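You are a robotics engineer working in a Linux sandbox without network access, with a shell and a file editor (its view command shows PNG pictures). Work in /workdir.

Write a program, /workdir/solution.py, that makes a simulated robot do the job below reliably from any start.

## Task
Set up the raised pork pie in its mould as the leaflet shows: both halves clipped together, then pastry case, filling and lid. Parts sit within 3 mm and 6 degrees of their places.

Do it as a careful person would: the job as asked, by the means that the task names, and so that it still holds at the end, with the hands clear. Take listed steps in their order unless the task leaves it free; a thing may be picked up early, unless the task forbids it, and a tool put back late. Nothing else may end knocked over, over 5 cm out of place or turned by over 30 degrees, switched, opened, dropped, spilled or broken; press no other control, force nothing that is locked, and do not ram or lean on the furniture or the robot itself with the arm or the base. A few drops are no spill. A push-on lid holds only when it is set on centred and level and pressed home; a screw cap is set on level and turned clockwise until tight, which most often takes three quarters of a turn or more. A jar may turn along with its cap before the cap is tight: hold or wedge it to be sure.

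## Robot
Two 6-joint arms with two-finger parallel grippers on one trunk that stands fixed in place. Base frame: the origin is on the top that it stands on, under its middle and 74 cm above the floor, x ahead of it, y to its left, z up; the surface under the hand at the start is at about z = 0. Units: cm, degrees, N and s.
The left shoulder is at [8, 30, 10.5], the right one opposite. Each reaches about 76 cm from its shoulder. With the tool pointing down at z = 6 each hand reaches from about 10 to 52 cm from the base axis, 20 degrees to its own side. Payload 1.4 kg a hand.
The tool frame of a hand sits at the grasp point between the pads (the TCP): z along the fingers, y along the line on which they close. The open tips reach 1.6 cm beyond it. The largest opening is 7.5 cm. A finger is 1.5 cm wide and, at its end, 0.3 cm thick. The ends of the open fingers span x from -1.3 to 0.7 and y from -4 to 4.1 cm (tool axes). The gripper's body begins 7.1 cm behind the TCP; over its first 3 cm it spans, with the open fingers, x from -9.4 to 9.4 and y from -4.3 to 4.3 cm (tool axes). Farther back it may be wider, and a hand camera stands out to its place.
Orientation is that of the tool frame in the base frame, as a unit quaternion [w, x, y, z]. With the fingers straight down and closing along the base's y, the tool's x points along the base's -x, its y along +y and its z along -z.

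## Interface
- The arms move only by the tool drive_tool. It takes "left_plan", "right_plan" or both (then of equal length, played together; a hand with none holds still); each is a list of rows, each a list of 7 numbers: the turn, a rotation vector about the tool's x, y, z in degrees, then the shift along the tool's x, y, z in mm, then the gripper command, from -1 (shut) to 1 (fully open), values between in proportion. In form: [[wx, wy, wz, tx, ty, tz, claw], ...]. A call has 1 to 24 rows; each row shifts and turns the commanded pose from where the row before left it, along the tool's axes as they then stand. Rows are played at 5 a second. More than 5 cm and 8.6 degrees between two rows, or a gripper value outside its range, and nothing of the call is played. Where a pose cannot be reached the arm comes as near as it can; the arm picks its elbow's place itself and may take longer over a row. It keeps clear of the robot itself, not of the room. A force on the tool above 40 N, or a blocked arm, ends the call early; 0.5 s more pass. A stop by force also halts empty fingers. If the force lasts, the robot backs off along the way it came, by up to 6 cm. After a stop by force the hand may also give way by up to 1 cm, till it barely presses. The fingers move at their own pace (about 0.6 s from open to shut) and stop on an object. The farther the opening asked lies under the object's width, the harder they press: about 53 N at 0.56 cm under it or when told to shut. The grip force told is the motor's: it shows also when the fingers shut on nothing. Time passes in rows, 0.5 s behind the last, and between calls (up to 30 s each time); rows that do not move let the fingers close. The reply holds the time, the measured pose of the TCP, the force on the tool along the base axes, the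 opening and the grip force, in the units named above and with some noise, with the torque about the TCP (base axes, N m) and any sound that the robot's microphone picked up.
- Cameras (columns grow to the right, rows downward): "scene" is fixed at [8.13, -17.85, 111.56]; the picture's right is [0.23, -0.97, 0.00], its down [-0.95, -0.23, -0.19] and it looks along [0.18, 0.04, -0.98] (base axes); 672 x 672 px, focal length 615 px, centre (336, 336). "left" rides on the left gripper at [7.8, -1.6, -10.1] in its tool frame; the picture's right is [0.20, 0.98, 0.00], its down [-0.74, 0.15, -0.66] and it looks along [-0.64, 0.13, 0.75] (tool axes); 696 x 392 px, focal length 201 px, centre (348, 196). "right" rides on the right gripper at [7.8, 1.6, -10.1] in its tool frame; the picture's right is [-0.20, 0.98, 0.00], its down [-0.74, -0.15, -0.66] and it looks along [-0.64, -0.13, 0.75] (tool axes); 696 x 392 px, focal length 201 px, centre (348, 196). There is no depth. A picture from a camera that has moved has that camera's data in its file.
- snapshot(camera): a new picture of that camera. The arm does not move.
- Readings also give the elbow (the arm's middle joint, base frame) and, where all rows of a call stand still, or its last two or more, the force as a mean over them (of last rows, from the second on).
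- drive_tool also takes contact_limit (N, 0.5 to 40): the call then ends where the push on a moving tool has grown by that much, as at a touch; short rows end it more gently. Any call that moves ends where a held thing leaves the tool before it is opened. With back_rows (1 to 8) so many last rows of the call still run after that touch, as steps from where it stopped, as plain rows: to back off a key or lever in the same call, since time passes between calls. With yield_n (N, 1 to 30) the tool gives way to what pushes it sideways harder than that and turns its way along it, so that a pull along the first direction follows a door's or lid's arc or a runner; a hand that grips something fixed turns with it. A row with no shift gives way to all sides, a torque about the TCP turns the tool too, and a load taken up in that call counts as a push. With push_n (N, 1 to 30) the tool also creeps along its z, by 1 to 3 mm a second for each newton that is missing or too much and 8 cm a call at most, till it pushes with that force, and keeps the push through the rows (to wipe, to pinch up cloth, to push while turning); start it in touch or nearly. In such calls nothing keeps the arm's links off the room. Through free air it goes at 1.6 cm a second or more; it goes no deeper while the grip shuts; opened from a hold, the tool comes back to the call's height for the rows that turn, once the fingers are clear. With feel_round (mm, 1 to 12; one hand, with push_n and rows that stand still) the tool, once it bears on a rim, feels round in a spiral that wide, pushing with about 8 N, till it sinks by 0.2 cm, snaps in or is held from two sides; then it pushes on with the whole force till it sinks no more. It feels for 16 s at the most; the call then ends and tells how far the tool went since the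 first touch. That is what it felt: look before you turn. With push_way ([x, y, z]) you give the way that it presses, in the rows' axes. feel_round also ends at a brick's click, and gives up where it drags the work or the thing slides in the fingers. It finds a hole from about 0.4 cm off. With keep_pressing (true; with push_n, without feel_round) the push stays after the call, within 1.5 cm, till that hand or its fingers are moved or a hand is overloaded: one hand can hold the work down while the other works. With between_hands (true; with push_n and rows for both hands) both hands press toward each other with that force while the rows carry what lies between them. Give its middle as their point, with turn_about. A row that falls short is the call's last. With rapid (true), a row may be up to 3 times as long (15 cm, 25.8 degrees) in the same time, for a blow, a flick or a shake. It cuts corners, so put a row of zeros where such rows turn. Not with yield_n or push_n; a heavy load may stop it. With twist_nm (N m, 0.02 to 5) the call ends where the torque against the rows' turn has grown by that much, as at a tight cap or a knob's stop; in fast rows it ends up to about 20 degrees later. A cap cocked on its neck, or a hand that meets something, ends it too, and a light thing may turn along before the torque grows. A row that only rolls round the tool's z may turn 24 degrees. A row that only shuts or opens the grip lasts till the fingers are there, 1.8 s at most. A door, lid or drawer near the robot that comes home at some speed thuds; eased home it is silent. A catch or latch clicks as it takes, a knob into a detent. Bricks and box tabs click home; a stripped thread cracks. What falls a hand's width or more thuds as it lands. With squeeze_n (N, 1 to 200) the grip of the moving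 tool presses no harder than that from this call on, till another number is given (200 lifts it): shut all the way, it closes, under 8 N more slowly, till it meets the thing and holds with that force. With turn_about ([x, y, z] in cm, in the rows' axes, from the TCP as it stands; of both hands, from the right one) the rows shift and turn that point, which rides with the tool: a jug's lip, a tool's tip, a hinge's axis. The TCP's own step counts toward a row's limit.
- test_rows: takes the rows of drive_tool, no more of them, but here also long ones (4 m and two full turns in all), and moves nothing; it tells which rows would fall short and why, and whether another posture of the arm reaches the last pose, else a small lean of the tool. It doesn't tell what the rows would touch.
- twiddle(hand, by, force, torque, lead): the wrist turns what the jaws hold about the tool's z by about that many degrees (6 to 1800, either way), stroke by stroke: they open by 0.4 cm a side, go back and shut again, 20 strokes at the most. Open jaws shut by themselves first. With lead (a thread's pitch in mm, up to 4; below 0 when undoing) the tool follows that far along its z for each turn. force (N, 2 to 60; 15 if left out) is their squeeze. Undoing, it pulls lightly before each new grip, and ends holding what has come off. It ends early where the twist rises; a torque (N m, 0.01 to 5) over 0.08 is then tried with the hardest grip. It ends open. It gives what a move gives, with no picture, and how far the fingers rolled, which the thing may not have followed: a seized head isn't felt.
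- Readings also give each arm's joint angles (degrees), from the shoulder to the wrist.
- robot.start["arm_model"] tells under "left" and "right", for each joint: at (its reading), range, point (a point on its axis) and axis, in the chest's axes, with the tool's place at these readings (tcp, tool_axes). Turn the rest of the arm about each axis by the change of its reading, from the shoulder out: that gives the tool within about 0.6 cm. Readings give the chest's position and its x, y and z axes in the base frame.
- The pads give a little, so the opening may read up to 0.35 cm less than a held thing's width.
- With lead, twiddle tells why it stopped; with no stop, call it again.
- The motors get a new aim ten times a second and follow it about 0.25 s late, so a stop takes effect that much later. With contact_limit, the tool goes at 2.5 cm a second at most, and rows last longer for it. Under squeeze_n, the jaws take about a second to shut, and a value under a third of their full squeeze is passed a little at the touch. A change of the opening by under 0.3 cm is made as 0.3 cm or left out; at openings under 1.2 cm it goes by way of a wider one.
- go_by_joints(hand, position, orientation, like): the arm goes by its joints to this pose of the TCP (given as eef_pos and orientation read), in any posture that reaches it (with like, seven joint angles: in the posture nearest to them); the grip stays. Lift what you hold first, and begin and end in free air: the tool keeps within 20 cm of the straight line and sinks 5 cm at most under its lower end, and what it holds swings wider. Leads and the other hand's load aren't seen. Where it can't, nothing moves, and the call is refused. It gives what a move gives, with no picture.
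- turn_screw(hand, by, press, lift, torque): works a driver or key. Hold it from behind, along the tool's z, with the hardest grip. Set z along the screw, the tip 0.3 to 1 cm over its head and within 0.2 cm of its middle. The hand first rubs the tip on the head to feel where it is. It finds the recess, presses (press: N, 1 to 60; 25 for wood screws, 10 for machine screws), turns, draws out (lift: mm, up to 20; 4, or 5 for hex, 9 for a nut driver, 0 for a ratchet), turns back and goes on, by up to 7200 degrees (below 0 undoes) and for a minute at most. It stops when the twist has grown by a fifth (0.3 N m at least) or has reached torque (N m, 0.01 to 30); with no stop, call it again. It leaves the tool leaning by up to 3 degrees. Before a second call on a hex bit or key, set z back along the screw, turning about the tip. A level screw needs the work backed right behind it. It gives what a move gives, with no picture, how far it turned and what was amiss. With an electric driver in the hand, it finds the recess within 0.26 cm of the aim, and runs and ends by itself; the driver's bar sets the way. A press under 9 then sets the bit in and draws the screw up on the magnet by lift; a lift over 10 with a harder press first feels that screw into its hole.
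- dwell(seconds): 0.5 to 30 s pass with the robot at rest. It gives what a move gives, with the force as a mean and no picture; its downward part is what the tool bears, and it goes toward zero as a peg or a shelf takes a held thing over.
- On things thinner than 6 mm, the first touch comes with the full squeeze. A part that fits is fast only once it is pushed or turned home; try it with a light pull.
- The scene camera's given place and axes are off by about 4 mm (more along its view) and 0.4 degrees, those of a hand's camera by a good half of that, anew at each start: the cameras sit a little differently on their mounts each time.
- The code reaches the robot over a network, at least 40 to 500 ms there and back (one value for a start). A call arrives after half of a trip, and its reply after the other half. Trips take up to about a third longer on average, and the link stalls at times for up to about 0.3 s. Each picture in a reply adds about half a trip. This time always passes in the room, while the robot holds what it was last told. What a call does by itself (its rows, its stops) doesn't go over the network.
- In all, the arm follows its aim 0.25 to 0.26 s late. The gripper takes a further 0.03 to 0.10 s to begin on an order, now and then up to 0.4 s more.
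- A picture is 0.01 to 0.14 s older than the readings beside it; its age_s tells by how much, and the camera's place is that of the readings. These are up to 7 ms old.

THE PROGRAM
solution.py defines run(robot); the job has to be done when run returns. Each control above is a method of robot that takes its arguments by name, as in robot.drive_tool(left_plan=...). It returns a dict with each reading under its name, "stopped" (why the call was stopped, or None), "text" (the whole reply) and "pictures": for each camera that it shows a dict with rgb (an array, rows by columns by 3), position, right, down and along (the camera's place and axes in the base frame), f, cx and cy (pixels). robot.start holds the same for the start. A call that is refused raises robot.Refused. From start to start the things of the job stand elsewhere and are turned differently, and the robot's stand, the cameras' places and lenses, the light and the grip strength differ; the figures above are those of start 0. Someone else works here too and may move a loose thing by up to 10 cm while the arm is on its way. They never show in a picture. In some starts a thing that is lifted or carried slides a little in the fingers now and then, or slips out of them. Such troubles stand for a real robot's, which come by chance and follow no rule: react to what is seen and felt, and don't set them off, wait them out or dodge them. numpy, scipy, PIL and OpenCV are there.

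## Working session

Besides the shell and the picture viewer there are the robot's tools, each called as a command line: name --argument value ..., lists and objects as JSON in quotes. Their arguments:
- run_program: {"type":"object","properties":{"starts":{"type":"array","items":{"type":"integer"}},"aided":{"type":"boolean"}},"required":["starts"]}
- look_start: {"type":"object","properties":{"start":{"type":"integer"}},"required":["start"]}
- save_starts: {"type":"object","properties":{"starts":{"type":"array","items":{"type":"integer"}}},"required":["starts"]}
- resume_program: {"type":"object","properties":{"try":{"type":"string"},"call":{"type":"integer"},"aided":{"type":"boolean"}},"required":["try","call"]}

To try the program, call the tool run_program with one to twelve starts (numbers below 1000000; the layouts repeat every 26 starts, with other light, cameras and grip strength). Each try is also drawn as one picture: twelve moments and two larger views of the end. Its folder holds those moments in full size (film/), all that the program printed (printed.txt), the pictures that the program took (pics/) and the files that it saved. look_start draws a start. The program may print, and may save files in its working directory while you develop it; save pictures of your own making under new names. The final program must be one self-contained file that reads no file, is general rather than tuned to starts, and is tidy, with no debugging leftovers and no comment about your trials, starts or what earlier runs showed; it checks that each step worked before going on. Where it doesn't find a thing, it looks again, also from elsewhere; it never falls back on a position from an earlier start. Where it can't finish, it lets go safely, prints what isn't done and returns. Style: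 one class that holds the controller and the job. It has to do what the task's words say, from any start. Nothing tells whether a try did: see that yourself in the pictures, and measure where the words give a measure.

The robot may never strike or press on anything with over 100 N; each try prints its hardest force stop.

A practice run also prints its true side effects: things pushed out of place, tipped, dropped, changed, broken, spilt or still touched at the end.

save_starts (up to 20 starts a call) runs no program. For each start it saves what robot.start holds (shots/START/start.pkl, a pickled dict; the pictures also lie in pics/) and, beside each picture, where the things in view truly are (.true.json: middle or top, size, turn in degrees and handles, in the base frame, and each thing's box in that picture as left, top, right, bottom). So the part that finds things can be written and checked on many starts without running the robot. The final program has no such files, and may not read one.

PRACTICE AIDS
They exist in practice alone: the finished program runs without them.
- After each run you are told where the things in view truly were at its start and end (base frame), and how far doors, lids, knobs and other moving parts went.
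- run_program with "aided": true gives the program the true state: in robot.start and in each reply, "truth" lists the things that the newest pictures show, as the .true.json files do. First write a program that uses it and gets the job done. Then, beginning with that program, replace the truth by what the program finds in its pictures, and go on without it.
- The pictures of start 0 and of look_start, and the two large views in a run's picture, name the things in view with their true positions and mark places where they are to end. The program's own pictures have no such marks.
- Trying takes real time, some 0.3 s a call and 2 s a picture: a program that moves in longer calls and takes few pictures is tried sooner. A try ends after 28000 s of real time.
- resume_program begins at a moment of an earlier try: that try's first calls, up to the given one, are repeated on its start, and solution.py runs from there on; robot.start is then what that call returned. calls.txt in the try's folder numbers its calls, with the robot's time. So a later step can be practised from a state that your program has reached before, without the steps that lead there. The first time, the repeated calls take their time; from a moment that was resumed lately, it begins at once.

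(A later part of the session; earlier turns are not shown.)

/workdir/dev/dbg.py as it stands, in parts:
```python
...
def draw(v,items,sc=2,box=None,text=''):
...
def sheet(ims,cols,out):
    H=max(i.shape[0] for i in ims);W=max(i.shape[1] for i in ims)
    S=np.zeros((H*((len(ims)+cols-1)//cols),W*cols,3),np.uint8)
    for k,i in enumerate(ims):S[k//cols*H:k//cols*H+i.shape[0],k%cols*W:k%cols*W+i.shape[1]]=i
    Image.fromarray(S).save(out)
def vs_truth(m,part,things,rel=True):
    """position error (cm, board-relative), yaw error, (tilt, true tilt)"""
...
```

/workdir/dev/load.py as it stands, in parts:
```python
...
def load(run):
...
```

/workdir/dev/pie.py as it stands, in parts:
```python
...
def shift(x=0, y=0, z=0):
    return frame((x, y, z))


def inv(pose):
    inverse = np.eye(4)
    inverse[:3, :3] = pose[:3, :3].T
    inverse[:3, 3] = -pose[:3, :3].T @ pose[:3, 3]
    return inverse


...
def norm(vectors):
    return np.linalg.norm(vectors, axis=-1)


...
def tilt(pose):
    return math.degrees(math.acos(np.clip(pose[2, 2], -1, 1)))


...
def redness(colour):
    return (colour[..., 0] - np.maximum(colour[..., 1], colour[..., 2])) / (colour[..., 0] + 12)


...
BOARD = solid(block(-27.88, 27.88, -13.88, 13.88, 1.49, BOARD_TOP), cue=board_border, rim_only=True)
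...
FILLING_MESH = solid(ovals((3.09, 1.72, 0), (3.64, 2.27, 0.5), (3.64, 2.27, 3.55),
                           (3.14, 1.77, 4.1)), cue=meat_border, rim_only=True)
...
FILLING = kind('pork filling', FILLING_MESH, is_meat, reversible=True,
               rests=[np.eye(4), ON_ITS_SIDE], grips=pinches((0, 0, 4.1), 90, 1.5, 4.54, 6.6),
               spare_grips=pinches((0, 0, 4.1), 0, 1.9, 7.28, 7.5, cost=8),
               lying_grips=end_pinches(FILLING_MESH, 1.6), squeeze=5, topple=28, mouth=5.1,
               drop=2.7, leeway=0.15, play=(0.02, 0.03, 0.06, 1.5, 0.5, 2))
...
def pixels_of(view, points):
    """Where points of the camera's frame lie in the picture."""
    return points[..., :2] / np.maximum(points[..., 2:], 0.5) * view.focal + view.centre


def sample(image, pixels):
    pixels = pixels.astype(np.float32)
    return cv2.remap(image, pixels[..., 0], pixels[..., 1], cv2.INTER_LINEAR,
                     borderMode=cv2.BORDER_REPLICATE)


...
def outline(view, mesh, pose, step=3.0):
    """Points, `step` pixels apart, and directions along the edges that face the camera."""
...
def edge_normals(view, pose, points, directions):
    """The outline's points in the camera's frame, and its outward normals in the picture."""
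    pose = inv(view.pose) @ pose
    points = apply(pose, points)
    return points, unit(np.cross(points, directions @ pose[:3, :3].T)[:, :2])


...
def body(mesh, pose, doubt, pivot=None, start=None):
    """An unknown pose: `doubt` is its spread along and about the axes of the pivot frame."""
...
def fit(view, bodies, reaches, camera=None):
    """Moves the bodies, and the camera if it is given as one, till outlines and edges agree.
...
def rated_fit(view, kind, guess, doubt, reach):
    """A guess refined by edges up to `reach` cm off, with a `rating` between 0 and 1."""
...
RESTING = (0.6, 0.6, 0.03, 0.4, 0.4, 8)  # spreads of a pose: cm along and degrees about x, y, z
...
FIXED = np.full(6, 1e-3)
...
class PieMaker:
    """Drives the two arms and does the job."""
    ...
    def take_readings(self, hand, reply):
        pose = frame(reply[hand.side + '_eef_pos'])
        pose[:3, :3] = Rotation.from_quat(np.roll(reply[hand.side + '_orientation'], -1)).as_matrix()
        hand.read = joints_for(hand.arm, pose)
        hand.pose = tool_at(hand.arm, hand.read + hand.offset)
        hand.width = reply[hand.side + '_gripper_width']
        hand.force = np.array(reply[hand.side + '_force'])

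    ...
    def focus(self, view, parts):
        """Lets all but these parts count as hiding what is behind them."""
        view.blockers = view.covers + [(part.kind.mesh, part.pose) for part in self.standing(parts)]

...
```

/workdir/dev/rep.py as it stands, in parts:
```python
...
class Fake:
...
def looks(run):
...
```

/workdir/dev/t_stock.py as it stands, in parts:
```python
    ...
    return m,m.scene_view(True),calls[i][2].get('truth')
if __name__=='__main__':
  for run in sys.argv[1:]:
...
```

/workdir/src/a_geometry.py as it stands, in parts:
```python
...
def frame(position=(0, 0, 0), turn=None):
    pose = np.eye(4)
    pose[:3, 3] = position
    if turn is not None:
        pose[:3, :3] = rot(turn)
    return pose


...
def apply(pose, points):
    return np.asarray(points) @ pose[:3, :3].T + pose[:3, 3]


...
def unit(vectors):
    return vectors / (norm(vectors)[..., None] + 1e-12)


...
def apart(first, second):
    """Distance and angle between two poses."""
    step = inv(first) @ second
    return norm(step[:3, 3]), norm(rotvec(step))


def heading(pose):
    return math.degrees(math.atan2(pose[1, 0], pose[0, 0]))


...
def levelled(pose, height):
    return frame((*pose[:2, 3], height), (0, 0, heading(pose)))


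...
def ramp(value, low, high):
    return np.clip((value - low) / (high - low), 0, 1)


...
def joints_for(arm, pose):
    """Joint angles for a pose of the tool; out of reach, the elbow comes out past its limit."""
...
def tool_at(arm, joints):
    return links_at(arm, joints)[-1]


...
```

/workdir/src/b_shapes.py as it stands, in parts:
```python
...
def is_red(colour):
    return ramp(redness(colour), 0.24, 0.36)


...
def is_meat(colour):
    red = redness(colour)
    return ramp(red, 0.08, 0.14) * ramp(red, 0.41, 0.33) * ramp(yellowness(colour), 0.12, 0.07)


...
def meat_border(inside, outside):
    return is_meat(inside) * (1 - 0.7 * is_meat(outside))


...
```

View /tmp/m.png

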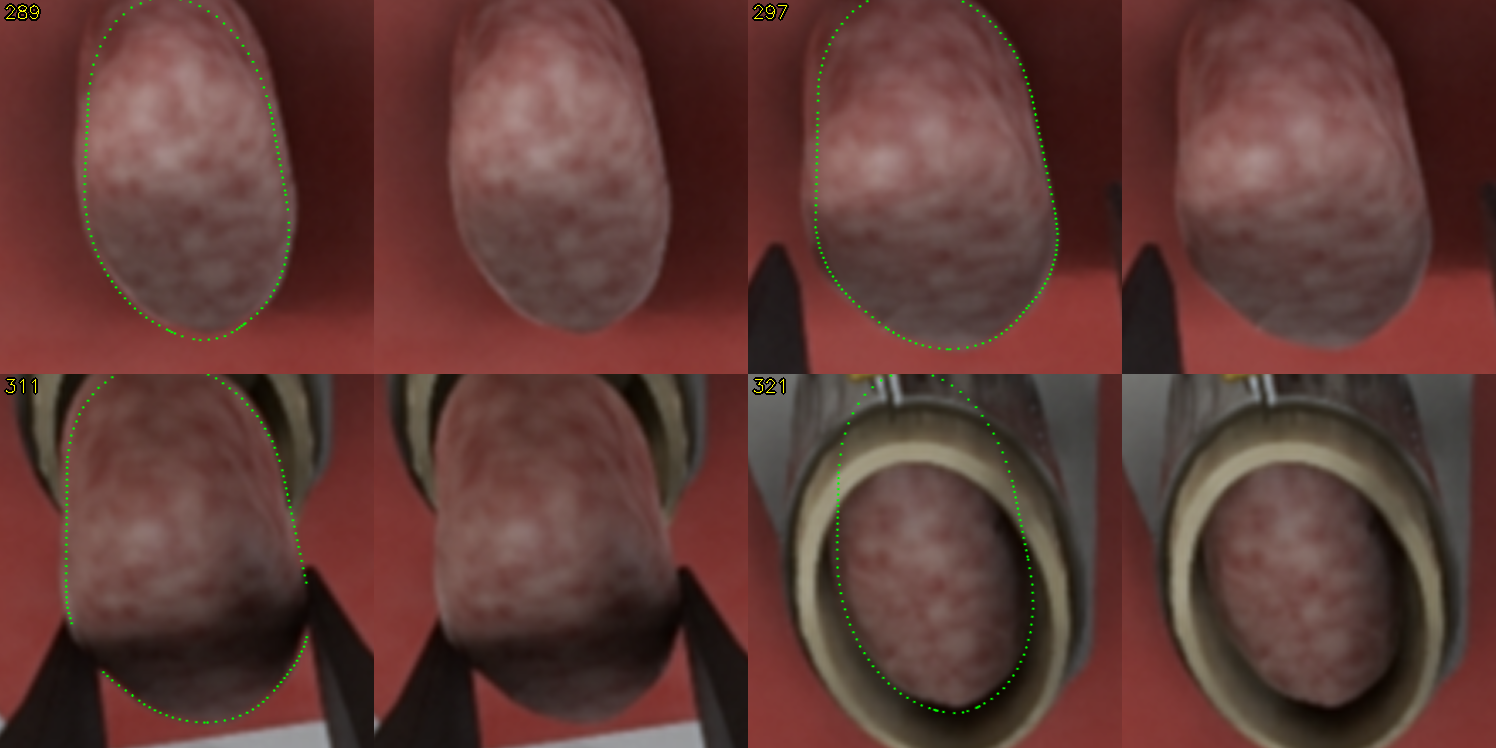

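```bash
cd /workdir/dev && export OMP_NUM_THREADS=1 && cat > t_fill.py <<'E'
from rep import *
import pie,copy
def collect():
    out=[]
    for d in sorted(glob.glob('/workdir/runs/0[12]*/states.pkl')):
        run=d.split('/')[3]
        try:
          n=0
          for call,m,h,v,T,s in looks(run):
            p=m.parts[5]
            if s['held'] or p.pose is None or p.placed or not T or norm((p.pose-h.pose)[:3,3])>14 or norm((p.pose-m.base.pose)[:2,3])<6:continue
            t=[t for t in T if 'filling' in t['name']]
            if not t or t[0]['tilt']>2 or tilt(p.pose)>2:continue
            m.focus(v,[p]);out.append((run,call,v,p.pose,m.board,m.base.pose,T))
        except Exception as e:print(run,repr(e)[:80])
    return out
if __name__=='__main__':
    L=collect();pickle.dump([(r,c,{k:x for k,x in vars(v).items() if k in('pose','focal','image','centre')},*rest) for r,c,v,*rest in L],open('/tmp/fill.pkl','wb'))
    last=None
    for run,call,v,P,board,base,T in L:
        if run==last:continue
        last=run
        pts,nr=edge_normals(v,P,*outline(v,FILLING_MESH,P));px=pixels_of(v,pts)
        i=sample(v.image,(px-3*nr)[None])[0];o=sample(v.image,(px+9*nr)[None])[0]
        print(run,call,sum(x[0]==run for x in L),'in',np.percentile(redness(i),(10,50,90)),'out',np.percentile(redness(o),(10,50,90)),'board',np.median(redness(v.image)[redness(v.image)>.3]))
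E
python3 t_fill.py
```

```text
012_start4 KeyError('grasp')
015_start4 KeyError('grasp')
016_start4 KeyError('grasp')
017_start4 KeyError('grasp')
019_start4 63 7 in [0.21 0.28 0.42] out [-0.01  0.49  0.51] board 0.48896146
020_start12 214 4 in [0.22 0.26 0.33] out [0.02 0.46 0.49] board 0.49127698
020_start14 70 6 in [0.19 0.24 0.38] out [-0.02  0.25  0.47] board 0.4884033
020_start4 51 4 in [0.22 0.31 0.45] out [-0.01  0.44  0.5 ] board 0.471272
022_start0 198 4 in [0.22 0.31 0.5 ] out [-0.01  0.47  0.51] board 0.49365765
024_start16 230 4 in [0.24 0.39 0.53] out [0.   0.47 0.53] board 0.48535383
024_start21 67 14 in [-0.03  0.23  0.42] out [-0.03  0.29  0.47] board 0.49626
```

```bash
cd /workdir/dev && export OMP_NUM_THREADS=1 && cat > t_x.py <<'E'
from t_fill import *
L=collect()
def paler(i,o):return ramp((i[...,1]+8)/(o[...,1]+8),1.08,1.3)*is_red(o)
cues=dict(old=meat_border,none=None,
 pal=lambda i,o:np.maximum(meat_border(i,o),paler(i,o)),
 pal2=lambda i,o:np.maximum(is_meat(i)*(1-is_meat(o))*(1-is_red(o)),ramp((i[...,1]+8)/(o[...,1]+8),1.08,1.3)*ramp(redness(o),.33,.43)),
 pal3=lambda i,o:np.maximum(is_meat(i)*(1-.7*is_meat(o))*(1-is_red(o)),ramp((i[...,1]+8)/(o[...,1]+8),1.05,1.3)*ramp(redness(o),.36,.45)),
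 )
for name,c in cues.items():
    FILLING_MESH.cue=c;R={}
    for run,call,v,P,board,base,T in L:
        m=Record(board=board,base=Record(pose=base))
        f=rated_fit(v,FILLING,P,RESTING,.5);f=rated_fit(v,FILLING,levelled(f.pose,P[2,3]),FLAT,.35)
        e=vs_truth(m,Record(kind=FILLING,pose=f.pose),T,False)
        if e and norm(e[0])<1:
            away=unit((P-v.pose)[:2,3]);R.setdefault(run,[]).append((e[0][:2]@away,np.cross(np.r_[away,0],e[0])[2],e[1],f.support))
    print(name,' | '.join('%.2f %.2f %.0f %.2f'%tuple(np.mean(r,0)) for r in R.values()),'RMS',np.sqrt((np.vstack(list(R.values()))**2).mean(0)))
E
python3 t_x.py | tail -5
```

```text
old 0.14 0.02 -2 0.45 | -0.06 -0.00 -0 0.59 | 0.13 0.09 3 0.45 | 0.13 0.05 -2 0.52 | 0.05 -0.07 -0 0.58 | 0.02 0.04 0 0.57 | -0.15 0.08 0 0.46 RMS [0.17 0.08 2.31 0.51]
none 0.09 0.03 -3 0.54 | -0.06 -0.00 -0 0.69 | 0.11 0.06 1 0.50 | 0.12 0.05 -2 0.58 | 0.05 -0.08 -0 0.71 | 0.00 0.03 0 0.72 | -0.22 0.05 2 0.53 RMS [0.22 0.08 2.3  0.59]
pal 0.11 0.03 -3 0.53 | -0.06 -0.00 -0 0.65 | 0.13 0.09 3 0.45 | 0.13 0.05 -1 0.56 | 0.05 -0.07 -0 0.68 | 0.01 0.03 0 0.68 | -0.21 0.06 2 0.50 RMS [0.22 0.08 2.41 0.56]
pal2 0.11 0.03 -3 0.47 | -0.06 -0.01 -0 0.54 | 0.13 0.09 3 0.44 | 0.13 0.05 -1 0.52 | 0.05 -0.07 -0 0.67 | 0.00 0.03 0 0.67 | -0.26 0.06 2 0.46 RMS [0.25 0.07 2.24 0.52]
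pal3 0.11 0.03 -3 0.42 | -0.06 -0.01 -0 0.54 | 0.13 0.09 3 0.43 | 0.12 0.05 -2 0.47 | 0.05 -0.07 -0 0.67 | 0.00 0.03 0 0.67 | -0.26 0.06 2 0.46 RMS [0.25 0.07 2.22 0.51]
```

```bash
cd /workdir/dev && export OMP_NUM_THREADS=1 && cat > t_x.py <<'E'
from rep import *
import json
print({tuple(t['size']) for s in range(40) for t in json.load(open(f'../shots/{s}/pics/000_scene.true.json'))['things'] if 'filling' in t['name']})
ims=[]
for call,m,h,v,T,s in looks('024_start21'):
    if call not in(289,297,311,318):continue
    print(call,[(t['name'],t['centre'],t['yaw'],t['tilt']) for t in T if t['name'].split()[1] in('filling','prep','base','case')],m.board[:2,3],heading(m.board),m.base.pose[:2,3],v.pose[:3,3])
    A=m.board@inv(frame((34,-7,0),(0,0,-90)))
    t=[t for t in T if 'filling' in t['name']][0]
    Q=A@frame(t['centre'],(0,0,t['yaw']))@frame(-FILLING_MESH.middle)
    P=s['held'][1] if s['held'] else m.parts[5].pose
    q=pixels_of(v,apply(inv(v.pose)@P,FILLING.centre));b=(q[0]-100,q[1]-90,q[0]+100,q[1]+60)
    im=draw(v,[(BOARD,m.board,(0,255,255))],3.6,b,str(call))
    a=draw(v,[(FILLING_MESH,P)],3.6,b);c=draw(v,[(FILLING_MESH,Q,(255,255,0))],3.6,b);o=draw(v,[],3.6,b)
    for x in(a,c):k=(x!=o).any(-1);im[k]=x[k]
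    ims.append(im)
sheet(ims,2,'/tmp/m.png')
E
python3 t_x.py
```

```text
{(7.4, 4.6, 4.1)}
289 [('pastry case', [34.0, -6.9, 5.0], -88.0, 0), ('pork filling', [32.4, 11.1, 3.6], 20.0, 0), ('mould base', [34.0, -7.0, 1.9], -90.0, 0), ('red prep board', [34.0, -7.0, 1.8], -90.0, 0)] [33.46 -7.01] -89.8791945741639 [33.46 -6.99] [20.97  8.87 17.52]
297 [('pastry case', [34.0, -6.9, 5.0], -88.0, 0), ('pork filling', [32.4, 11.1, 3.6], 20.0, 0), ('mould base', [34.0, -7.0, 1.9], -90.0, 0), ('red prep board', [34.0, -7.0, 1.8], -90.0, 0)] [33.46 -7.01] -89.8791945741639 [33.46 -6.99] [20.61  9.33 12.68]
311 [('pastry case', [34.0, -6.9, 5.0], -88.0, 0), ('pork filling', [34.1, -7.3, 10.6], 92.0, 1), ('mould base', [34.0, -7.0, 1.9], -90.0, 0), ('red prep board', [34.0, -7.0, 1.8], -90.0, 0)] [33.46 -7.01] -89.8791945741639 [33.45 -7.06] [ 32.23 -18.14  19.53]
318 [('pastry case', [34.1, -7.2, 5.0], -88.0, 0), ('pork filling', [34.1, -7.3, 7.7], 93.0, 4), ('mould base', [34.0, -7.0, 1.9], -90.0, 0), ('red prep board', [34.0, -7.0, 1.8], -90.0, 0)] [33.46 -7.01] -89.8791945741639 [33.43 -7.02] [ 32.38 -18.03  16.67]
```

View /tmp/m.png

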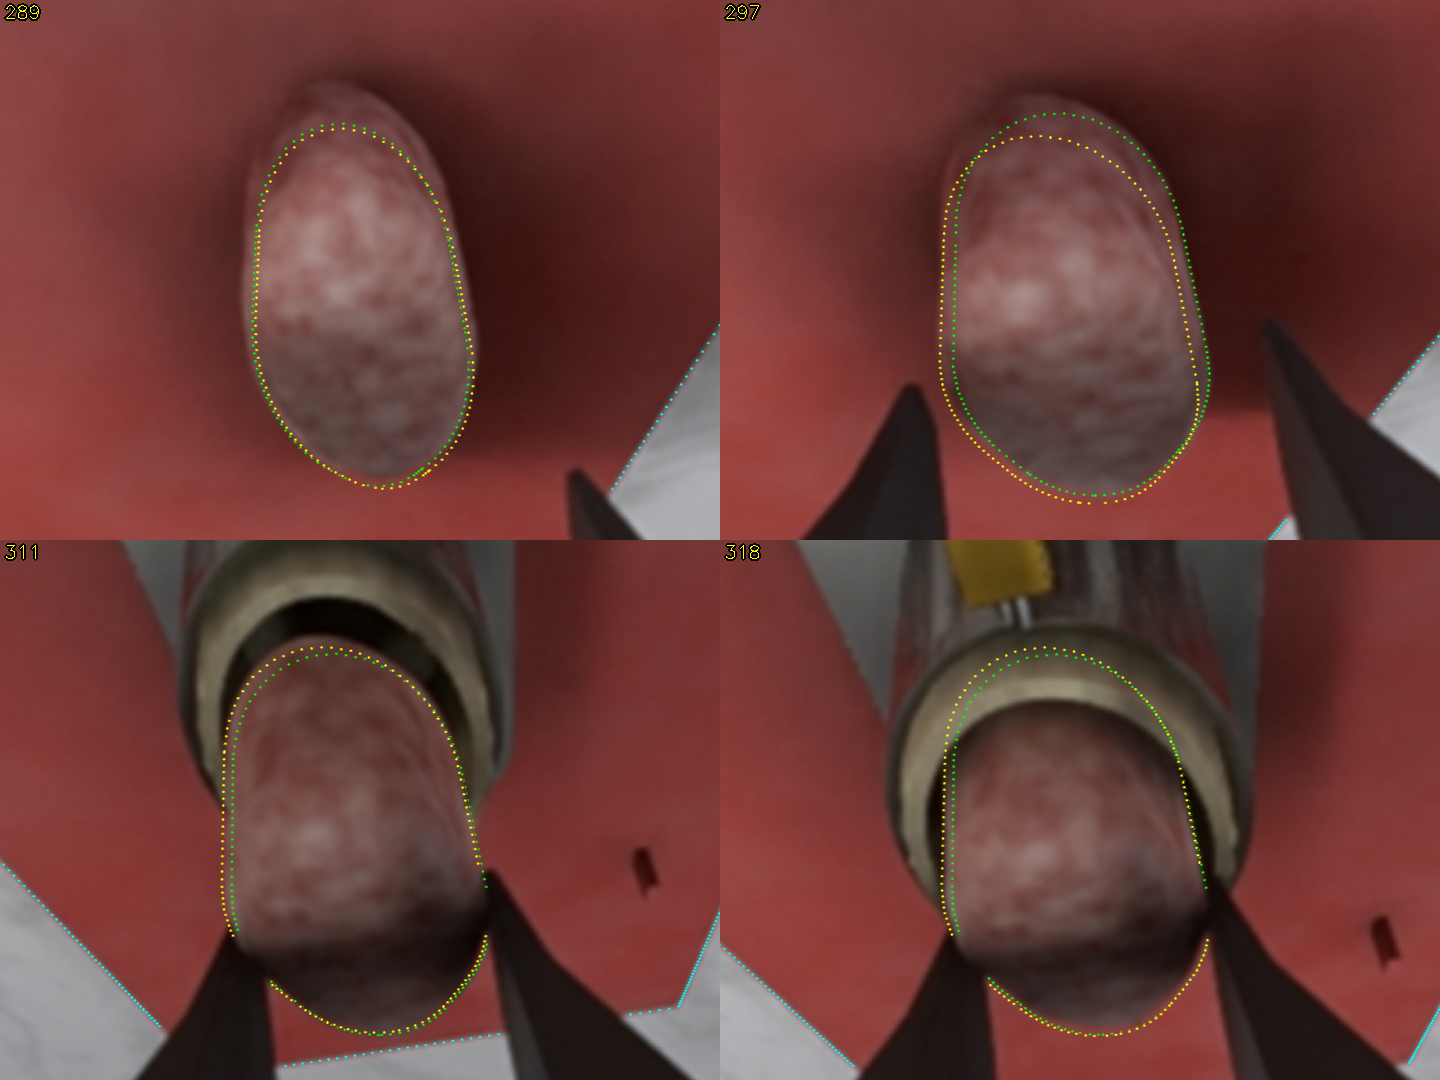

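```bash
cd /workdir/dev && export OMP_NUM_THREADS=1 && cat > t_off.py <<'E'
from rep import *
for run in sys.argv[1:]:
    d=f'/workdir/runs/{run}';st,calls=pickle.load(open(d+'/calls.pkl','rb'));m=PieMaker(Fake(st));last=None;out=[]
    for s in pickle.load(open(d+'/states.pkl','rb')):
        r=[c[2] for c in calls[:s['call']] if c[0]=='drive_tool'][-1];h=[h for h in m.hands if h.side==s['side']][0];m.take_readings(h,r)
        rel=(inv(s['board'])@s['tool'])[:3,3]
        if last is not None and norm(rel-last)<2.5:continue
        last=rel;off=joints_for(h.arm,s['tool'])-h.read
        print(s['call'],s['side'][0],rel.round(0),'d',(s['tool']-h.pose)[:3,3].round(1),'cam',(s['cam']-h.pose@h.given_mount)[:3,3].round(1),'off',off.round(1),'H' if s['held'] else '')
E
python3 t_off.py 024_start21 | sed 's/  */ /g;s/\. / /g;s/\.\]/]/g'
```

```text
10 l [-32 5 10] d [-0.4 -0 -0.3] cam [-0.3 0.2 -0.3] off [0 0 0.6 0.4 0.6 1 ] 
12 l [-32 6 7] d [-0.5 0 -0.3] cam [-0.4 0.3 -0.2] off [0 0.1 0.3 0.9 0.5 1.1] 
14 l [-32 6 5] d [-0.7 0.2 -0.1] cam [-0.5 0.6 -0.1] off [ 0.5 -0.5 0.6 1 1.3 2 ] 
24 l [-1 8 8] d [-0.3 0.2 -0.6] cam [ 0.1 0.2 -0.1] off [-0.2 0.1 0.8 0.5 0.3 2.3] H
37 r [-0 7 12] d [-0.4 0.4 0.3] cam [0 0.5 0 ] off [ 2.1 -3.5 4.6 -4 2.6 -2.5] 
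39 r [0 7 9] d [-0.4 0.5 0.2] cam [ 0 0.5 -0.1] off [ 2.2 -3.2 4.3 -3.7 2.5 -2.6] 
41 r [0 7 6] d [-0.4 0.6 0.2] cam [ 0 0.5 -0.1] off [ 2.2 -3.2 4.2 -3.9 2.6 -2.6] 
47 r [ 0 -4 13] d [-0.3 0.6 0.2] cam [ 0.1 0.6 -0.1] off [ 2.6 -2.5 2.4 -2.9 2.7 -1.8] H
51 r [ 1 -4 7] d [-0.3 0.6 0.2] cam [ 0.1 0.7 -0.2] off [ 2.7 -2.7 2.6 -3 2.6 -2 ] H
67 r [ 1 -3 11] d [-0.4 0.6 0.2] cam [ 0.1 0.7 -0.2] off [ 2.7 -2.8 2.8 -3.1 2.7 -1.9] 
74 r [-14 9 11] d [-1.4 0.7 0.5] cam [-1.5 -0.1 -0.4] off [ 2.8 -4.3 7.2 -4.5 2.8 -2.3] 
78 r [-14 10 7] d [-1.3 0.5 0.5] cam [-1.4 -0.3 -0.4] off [ 2.5 -4.4 7.5 -4.8 2.9 -2.4] 
88 r [ 0 5 13] d [-0.4 0.6 0.2] cam [0.1 0.7 0 ] off [ 2.3 -3.1 3.7 -3.5 2.7 -2.4] H
92 r [1 4 7] d [-0.4 0.5 0.3] cam [0.1 0.6 0.1] off [ 2.3 -3.2 3.6 -3.7 2.9 -2.3] H
104 r [ 0 3 10] d [-0.4 0.5 0.2] cam [0.1 0.6 0 ] off [ 2.3 -3.2 3.6 -3.5 2.8 -2.3] 
110 r [-13 -10 13] d [-0.5 0.9 0.1] cam [-0.1 0.9 -0.4] off [ 2.7 -1.3 1.8 -3.1 3 -1.9] 
112 r [-12 -10 9] d [-0.6 1 0.1] cam [-0.2 0.9 -0.5] off [ 2.9 -1.1 1.5 -2.8 2.9 -2 ] 
122 r [ 7 -1 14] d [-0.2 0.3 0.2] cam [0.3 0.5 0 ] off [ 2 -3 2.7 -2.6 2.3 -2.3] H
128 r [ 7 0 12] d [-0.1 0.2 0.2] cam [ 0.3 0.4 -0 ] off [ 1.8 -3 2.8 -2.7 2.1 -2.6] H
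132 r [7 0 9] d [-0.2 0.3 0.3] cam [0.3 0.4 0.1] off [ 2 -3.1 2.8 -2.5 2.2 -2.6] H
147 r [ 14 -10 13] d [-0.1 -0.1 0.2] cam [ 0.1 0.1 -0.1] off [ 2.3 -3.8 2.5 -2 2.5 -2.1] 
149 r [14 -9 10] d [-0.1 0 0.4] cam [0.4 0.1 0.1] off [ 2 -3.3 1.6 -1.1 1.9 -2.7] 
151 r [14 -9 7] d [-0 -0.1 0.4] cam [0.3 0 0.1] off [ 1.9 -3.4 1.7 -1 2.1 -2.5] 
156 r [14 -9 10] d [-0 -0.1 0.4] cam [0.3 0 0.1] off [ 1.8 -3.3 1.5 -1 2.1 -2.6] H
161 r [-21 -10 8] d [-1 0.9 0 ] cam [-0.6 0.2 -0.7] off [ 2.6 -2.9 5.2 -4.5 2.3 -2.6] H
173 l [-20 -9 13] d [-0.7 0.1 -0.2] cam [-0.7 0.1 -0.3] off [-0.3 -0.1 0.5 0.7 0.8 0.7] 
175 l [-21 -9 10] d [-0.7 0 -0.1] cam [-0.7 0.1 -0.2] off [-0.5 -0 0.3 0.9 0.9 0.6] 
177 l [-21 -9 7] d [-0.7 0 -0.1] cam [-0.8 0.1 -0.2] off [-0.4 0 0.2 0.9 1 0.9] 
181 l [-21 -9 10] d [-0.7 0 -0.1] cam [-0.7 0.1 -0.2] off [-0.4 -0.1 0.3 0.8 0.9 0.8] H
185 l [-7 0 14] d [-0.4 0.3 -0.3] cam [-0.1 0.3 -0.2] off [-0.3 -0.3 0.9 0.6 -0.1 1.1] H
193 l [-7 -0 10] d [-0.6 0.1 -0.3] cam [-0.3 0.1 -0.2] off [-0.8 -0.3 0.9 0.5 -0.5 0.9] H
197 l [-6 -0 7] d [-0.6 0.1 -0.3] cam [-0.3 0.1 -0.2] off [-0.7 -0.1 0.5 0.7 -0.4 0.9] H
205 l [-6 -0 11] d [-0.6 0.1 -0.3] cam [-0.3 0.1 -0.3] off [-0.8 -0.4 1.2 0.2 -0.6 0.8] 
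211 r [21 9 14] d [ 0.2 0.2 -0.1] cam [ 0.9 0.5 -0.1] off [ 1.2 -1.6 2.4 -2.2 1.8 -3.3] 
213 r [20 10 10] d [ 0.2 0.2 -0.1] cam [ 0.9 0.5 -0.2] off [ 1.2 -1.3 2.1 -2 1.7 -3.2] 
215 r [20 10 7] d [ 0.2 0.3 -0.1] cam [ 0.9 0.5 -0.2] off [ 1.2 -1.2 2 -2 1.7 -3.2] 
222 r [21 10 10] d [ 0.2 0.1 -0.1] cam [ 0.9 0.4 -0.2] off [ 1 -1.3 2.2 -2 1.7 -3.4] H
225 r [ 0 -0 15] d [-0.2 0.6 0.2] cam [ 0.1 0.7 -0.1] off [ 2.3 -2.3 2.6 -2.9 2.2 -2.1] H
250 r [ 1 0 11] d [-0.4 0.8 0.2] cam [-0 0.9 -0.1] off [ 2.8 -2.4 2.7 -2.9 2.5 -1.9] H
263 r [ 7 -11 12] d [-0.6 0.5 0.3] cam [-1.2 -0.3 -0.5] off [ 3.9 -2.2 1.1 -1.1 2.6 -0.5] 
265 r [ 7 -10 9] d [-0.6 0.5 0.2] cam [-1.2 -0.3 -0.6] off [ 4 -2.3 1.3 -1.2 2.6 -0.7] 
267 r [ 7 -10 5] d [-0.5 0.6 0.2] cam [-1.1 -0.2 -0.6] off [ 4 -2.3 1.3 -1.3 2.8 -0.5] 
273 r [ 7 -10 8] d [-0.6 0.5 0.3] cam [-1.2 -0.2 -0.6] off [ 4.1 -2.3 1.2 -1.2 2.8 -0.5] H
276 r [-17 -3 8] d [-2 0.5 0.4] cam [-2.3 -0.2 -0.5] off [ 3.7 -6 10 -5.9 3.7 -0.6] H
289 r [-18 -2 11] d [-2 0.6 0.5] cam [-2.2 -0.1 -0.4] off [ 3.7 -5.8 9.6 -5.4 3.7 -0.7] 
291 r [-18 -2 8] d [-2 0.6 0.4] cam [-2.2 -0.1 -0.6] off [ 3.7 -4.5 7.3 -4.3 3.9 -0.7] 
293 r [-18 -2 5] d [-1.8 0.7 0.2] cam [-2 0.1 -0.8] off [ 3.7 -3.3 5.5 -3.9 4 -0.6] 
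300 r [-18 -2 9] d [-1.7 0.8 0.2] cam [-1.9 0.2 -0.8] off [ 3.7 -3.1 5.1 -3.6 4.1 -0.8] H
305 r [ 0 0 15] d [-0.4 0.7 0.2] cam [-0 0.8 -0.1] off [ 2.7 -3.1 3.5 -3.6 2.8 -1.9] H
313 r [ 0 0 12] d [-0.3 0.5 0.2] cam [ 0.1 0.7 -0.1] off [ 2.4 -2.9 3.2 -3.3 2.6 -2.1] H
327 r [21 -1 12] d [-0.4 -0.1 0.3] cam [-0.5 -0.5 -0.4] off [ 1.6 -3.8 3.1 -2.2 2.1 -2.7] 
329 r [20 -1 8] d [-0.4 -0.1 0.3] cam [-0.4 -0.5 -0.3] off [ 1.7 -3.7 3 -2.1 2.1 -2.7] 
331 r [20 -1 5] d [-0.4 0 0.4] cam [-0.4 -0.4 -0.2] off [ 2 -3.7 3 -1.9 2.2 -2.6] 
335 r [20 -1 8] d [-0.4 -0 0.3] cam [-0.4 -0.4 -0.4] off [ 1.8 -3.7 3.2 -2.2 2.2 -2.6] H
338 r [-1 -1 12] d [-0.6 0.6 0.2] cam [-0.7 -0 -0.6] off [ 2.8 -2.4 2.7 -2.7 2.6 -1.9] H
360 r [ 0 -0 15] d [-0.7 0.7 0.2] cam [-0.8 0.1 -0.6] off [ 3 -2.6 3 -2.8 2.8 -1.6] 
```

```bash
cd /workdir/dev && export OMP_NUM_THREADS=1 && cat > t_pred.py <<'E'
from rep import *
R=[]
for d in sorted(glob.glob('/workdir/runs/02[0-4]*')):
    try:st,calls=pickle.load(open(d+'/calls.pkl','rb'));S=pickle.load(open(d+'/states.pkl','rb'))
    except Exception:continue
    m=PieMaker(Fake(st));last={};ds={}
    for s in S:
        r=[c[2] for c in calls[:s['call']] if c[0]=='drive_tool'][-1];h=[h for h in m.hands if h.side==s['side']][0];m.take_readings(h,r)
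        off=joints_for(h.arm,s['tool'])-h.read;dd=(s['tool']-h.pose)[:3,3];near=norm((s['tool']-s['board'])[:2,3])<9
        if h.side in last:
            o,d0,p0=last[h.side];P=tool_at(h.arm,h.read+o)
            R.append((norm((h.pose-p0)[:3,3]),near,*(P-s['tool'])[:3,3],*(d0-dd),apart(P,s['tool'])[1],*(np.median(ds[h.side],0)-dd)))
        last[h.side]=off,dd,h.pose.copy();ds.setdefault(h.side,[]).append(dd)
    print(d[14:],*[f'{k[0]} {np.median(v,0)}' for k,v in ds.items()])
R=np.array(R);rms=lambda a:np.sqrt((a**2).mean(0))
for lo,hi in((0,1),(1,2.5),(2.5,5),(5,10),(10,99)):
  for near in(1,0):
    k=(R[:,0]>=lo)&(R[:,0]<hi)&(R[:,1]==near)
    if k.any():print(lo,hi,near,k.sum(),'joint',rms(R[k,2:5]),'shift',rms(R[k,5:8]),'ang',rms(R[k,8]).round(2),'median',rms(R[k,9:12]))
E
python3 t_pred.py
```

```text
020_start12 r [ 0.92 -1.9   0.21]
020_start14 r [-0.26 -0.27  0.18] l [-1.28  0.48 -0.7 ]
020_start4 r [-0.82  0.58  0.92]
022_start0 r [-0.42  0.11  0.14]
022_start24 r [ 0.06 -0.52 -0.34] l [ 0.22  0.1  -0.59]
022_start8 r [ 0.82 -0.57 -0.23]
023_start16 r [-0.37  0.29 -0.03]
023_start2 r [-0.34  0.19 -0.3 ]
023_start21 l [-0.58  0.07 -0.18]
024_start1 l [ 0.79 -0.68 -0.02] r [ 0.29 -0.93 -0.01]
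024_start16 r [-0.44  0.28 -0.01]
024_start2 r [-0.17  0.56 -0.32] l [-0.61  0.38 -0.08]
024_start21 l [-0.63  0.11 -0.26] r [-0.4   0.56  0.23]
0 1 1 215 joint [0.03 0.04 0.03] shift [0.03 0.04 0.03] ang 0.17 median [0.2  0.43 0.11]
0 1 0 154 joint [0.04 0.04 0.03] shift [0.03 0.04 0.02] ang 0.15 median [0.45 0.38 0.36]
1 2.5 1 141 joint [0.05 0.05 0.03] shift [0.07 0.05 0.04] ang 0.19 median [0.19 0.42 0.09]
1 2.5 0 30 joint [0.15 0.11 0.05] shift [0.11 0.11 0.06] ang 0.33 median [0.51 0.42 0.2 ]
2.5 5 1 72 joint [0.07 0.07 0.04] shift [0.07 0.07 0.04] ang 0.24 median [0.18 0.42 0.1 ]
2.5 5 0 196 joint [0.07 0.09 0.08] shift [0.08 0.11 0.08] ang 0.3 median [0.31 0.55 0.13]
5 10 1 24 joint [0.07 0.1  0.05] shift [0.07 0.09 0.05] ang 0.27 median [0.29 0.64 0.2 ]
5 10 0 10 joint [0.2  0.38 0.11] shift [0.44 0.43 0.27] ang 1.19 median [0.25 0.35 0.12]
10 99 1 68 joint [0.55 0.56 0.39] shift [0.45 0.71 0.23] ang 1.0 median [0.24 0.49 0.16]
10 99 0 126 joint [0.55 0.65 0.32] shift [0.78 0.81 0.25] ang 1.28 median [0.6  0.71 0.24]
```

```bash
cd /workdir/dev && export OMP_NUM_THREADS=1 && cat > t_x.py <<'E'
from rep import *
import pie
def paler(i,o):return ramp((i[...,1]+8)/(o[...,1]+8),1.08,1.3)*is_red(o)
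cues=dict(old=meat_border,pal=lambda i,o:np.maximum(meat_border(i,o),paler(i,o)),
 pal3=lambda i,o:np.maximum(is_meat(i)*(1-.7*is_meat(o))*(1-is_red(o)),ramp((i[...,1]+8)/(o[...,1]+8),1.05,1.3)*ramp(redness(o),.36,.45)))
ims=[]
for call,m,h,v,T,s in looks('024_start21'):
    if call not in(289,291,293,297):continue
    p=m.parts[5];P=p.pose;V=v.pose;m.focus(v,[p])
    for name,c in cues.items():
      FILLING_MESH.cue=c;o=[]
      for reaches in((3,2,1.5,1,1,1),(8,6,4,3,2,1.5,1,1,1),(12,12,8,6,4,3,2,1.5,1)):
        v.pose=V;cam=body(BOARD,V,np.array([1,1,1,3.5,3.5,3.5])*.7,h.pose@shift(z=-13))
        b=[body(BOARD,m.board,FIXED),body(FILLING_MESH,P,RESTING)];fit(v,b,reaches,cam)
        o.append('%.2f %.2f %s'%(b[0].support,b[1].support,(v.pose-V)[:3,3].round(1)))
      print(call,name,*o,sep=' | ')
      if name=='pal3':
        q=pixels_of(v,apply(inv(v.pose)@P,FILLING.centre));ims.append(draw(v,[(FILLING_MESH,b[1].pose)],2.5,(q[0]-70,q[1]-90,q[0]+70,q[1]+60)))
    v.pose=V
sheet(ims,4,'/tmp/m.png')
E
python3 t_x.py
```

```text
289 | old | 0.87 0.55 [ 0.6  0.6 -0.7] | 0.87 0.54 [ 0.7  0.5 -0.6] | 0.87 0.54 [ 0.6  0.5 -0.6]
289 | pal | 0.87 0.62 [ 0.7  0.5 -0.6] | 0.87 0.62 [ 0.7  0.5 -0.6] | 0.87 0.62 [ 0.7  0.5 -0.6]
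289 | pal3 | 0.87 0.58 [ 0.7  0.5 -0.6] | 0.87 0.58 [ 0.7  0.5 -0.6] | 0.87 0.58 [ 0.7  0.5 -0.6]
291 | old | 0.86 0.38 [ 0.2  0.2 -0.2] | 0.87 0.49 [ 0.5  0.5 -0.5] | 0.87 0.49 [ 0.5  0.5 -0.5]
291 | pal | 0.87 0.41 [ 0.2  0.2 -0.2] | 0.87 0.58 [ 0.6  0.5 -0.5] | 0.87 0.58 [ 0.6  0.5 -0.5]
291 | pal3 | 0.86 0.51 [ 0.6  0.6 -0.6] | 0.86 0.51 [ 0.6  0.6 -0.6] | 0.87 0.51 [ 0.6  0.6 -0.6]
293 | old | 0.87 0.38 [ 0.1  0.2 -0.1] | 0.88 0.49 [ 0.4  0.4 -0.3] | 0.88 0.49 [ 0.4  0.4 -0.3]
293 | pal | 0.87 0.41 [ 0.2  0.2 -0.1] | 0.88 0.58 [ 0.5  0.3 -0.3] | 0.87 0.58 [ 0.5  0.3 -0.3]
293 | pal3 | 0.88 0.42 [ 0.5  0.3 -0.2] | 0.87 0.41 [ 0.5  0.3 -0.2] | 0.88 0.41 [ 0.5  0.3 -0.2]
297 | old | 0.87 0.40 [ 0.1  0.1 -0.1] | 0.88 0.50 [ 0.3  0.3 -0.2] | 0.88 0.50 [ 0.3  0.3 -0.2]
297 | pal | 0.87 0.43 [ 0.1  0.1 -0. ] | 0.88 0.60 [ 0.4  0.2 -0.2] | 0.88 0.60 [ 0.4  0.2 -0.2]
297 | pal3 | 0.88 0.43 [ 0.4  0.2 -0.2] | 0.88 0.43 [ 0.4  0.3 -0.2] | 0.88 0.42 [ 0.4  0.3 -0.2]
```

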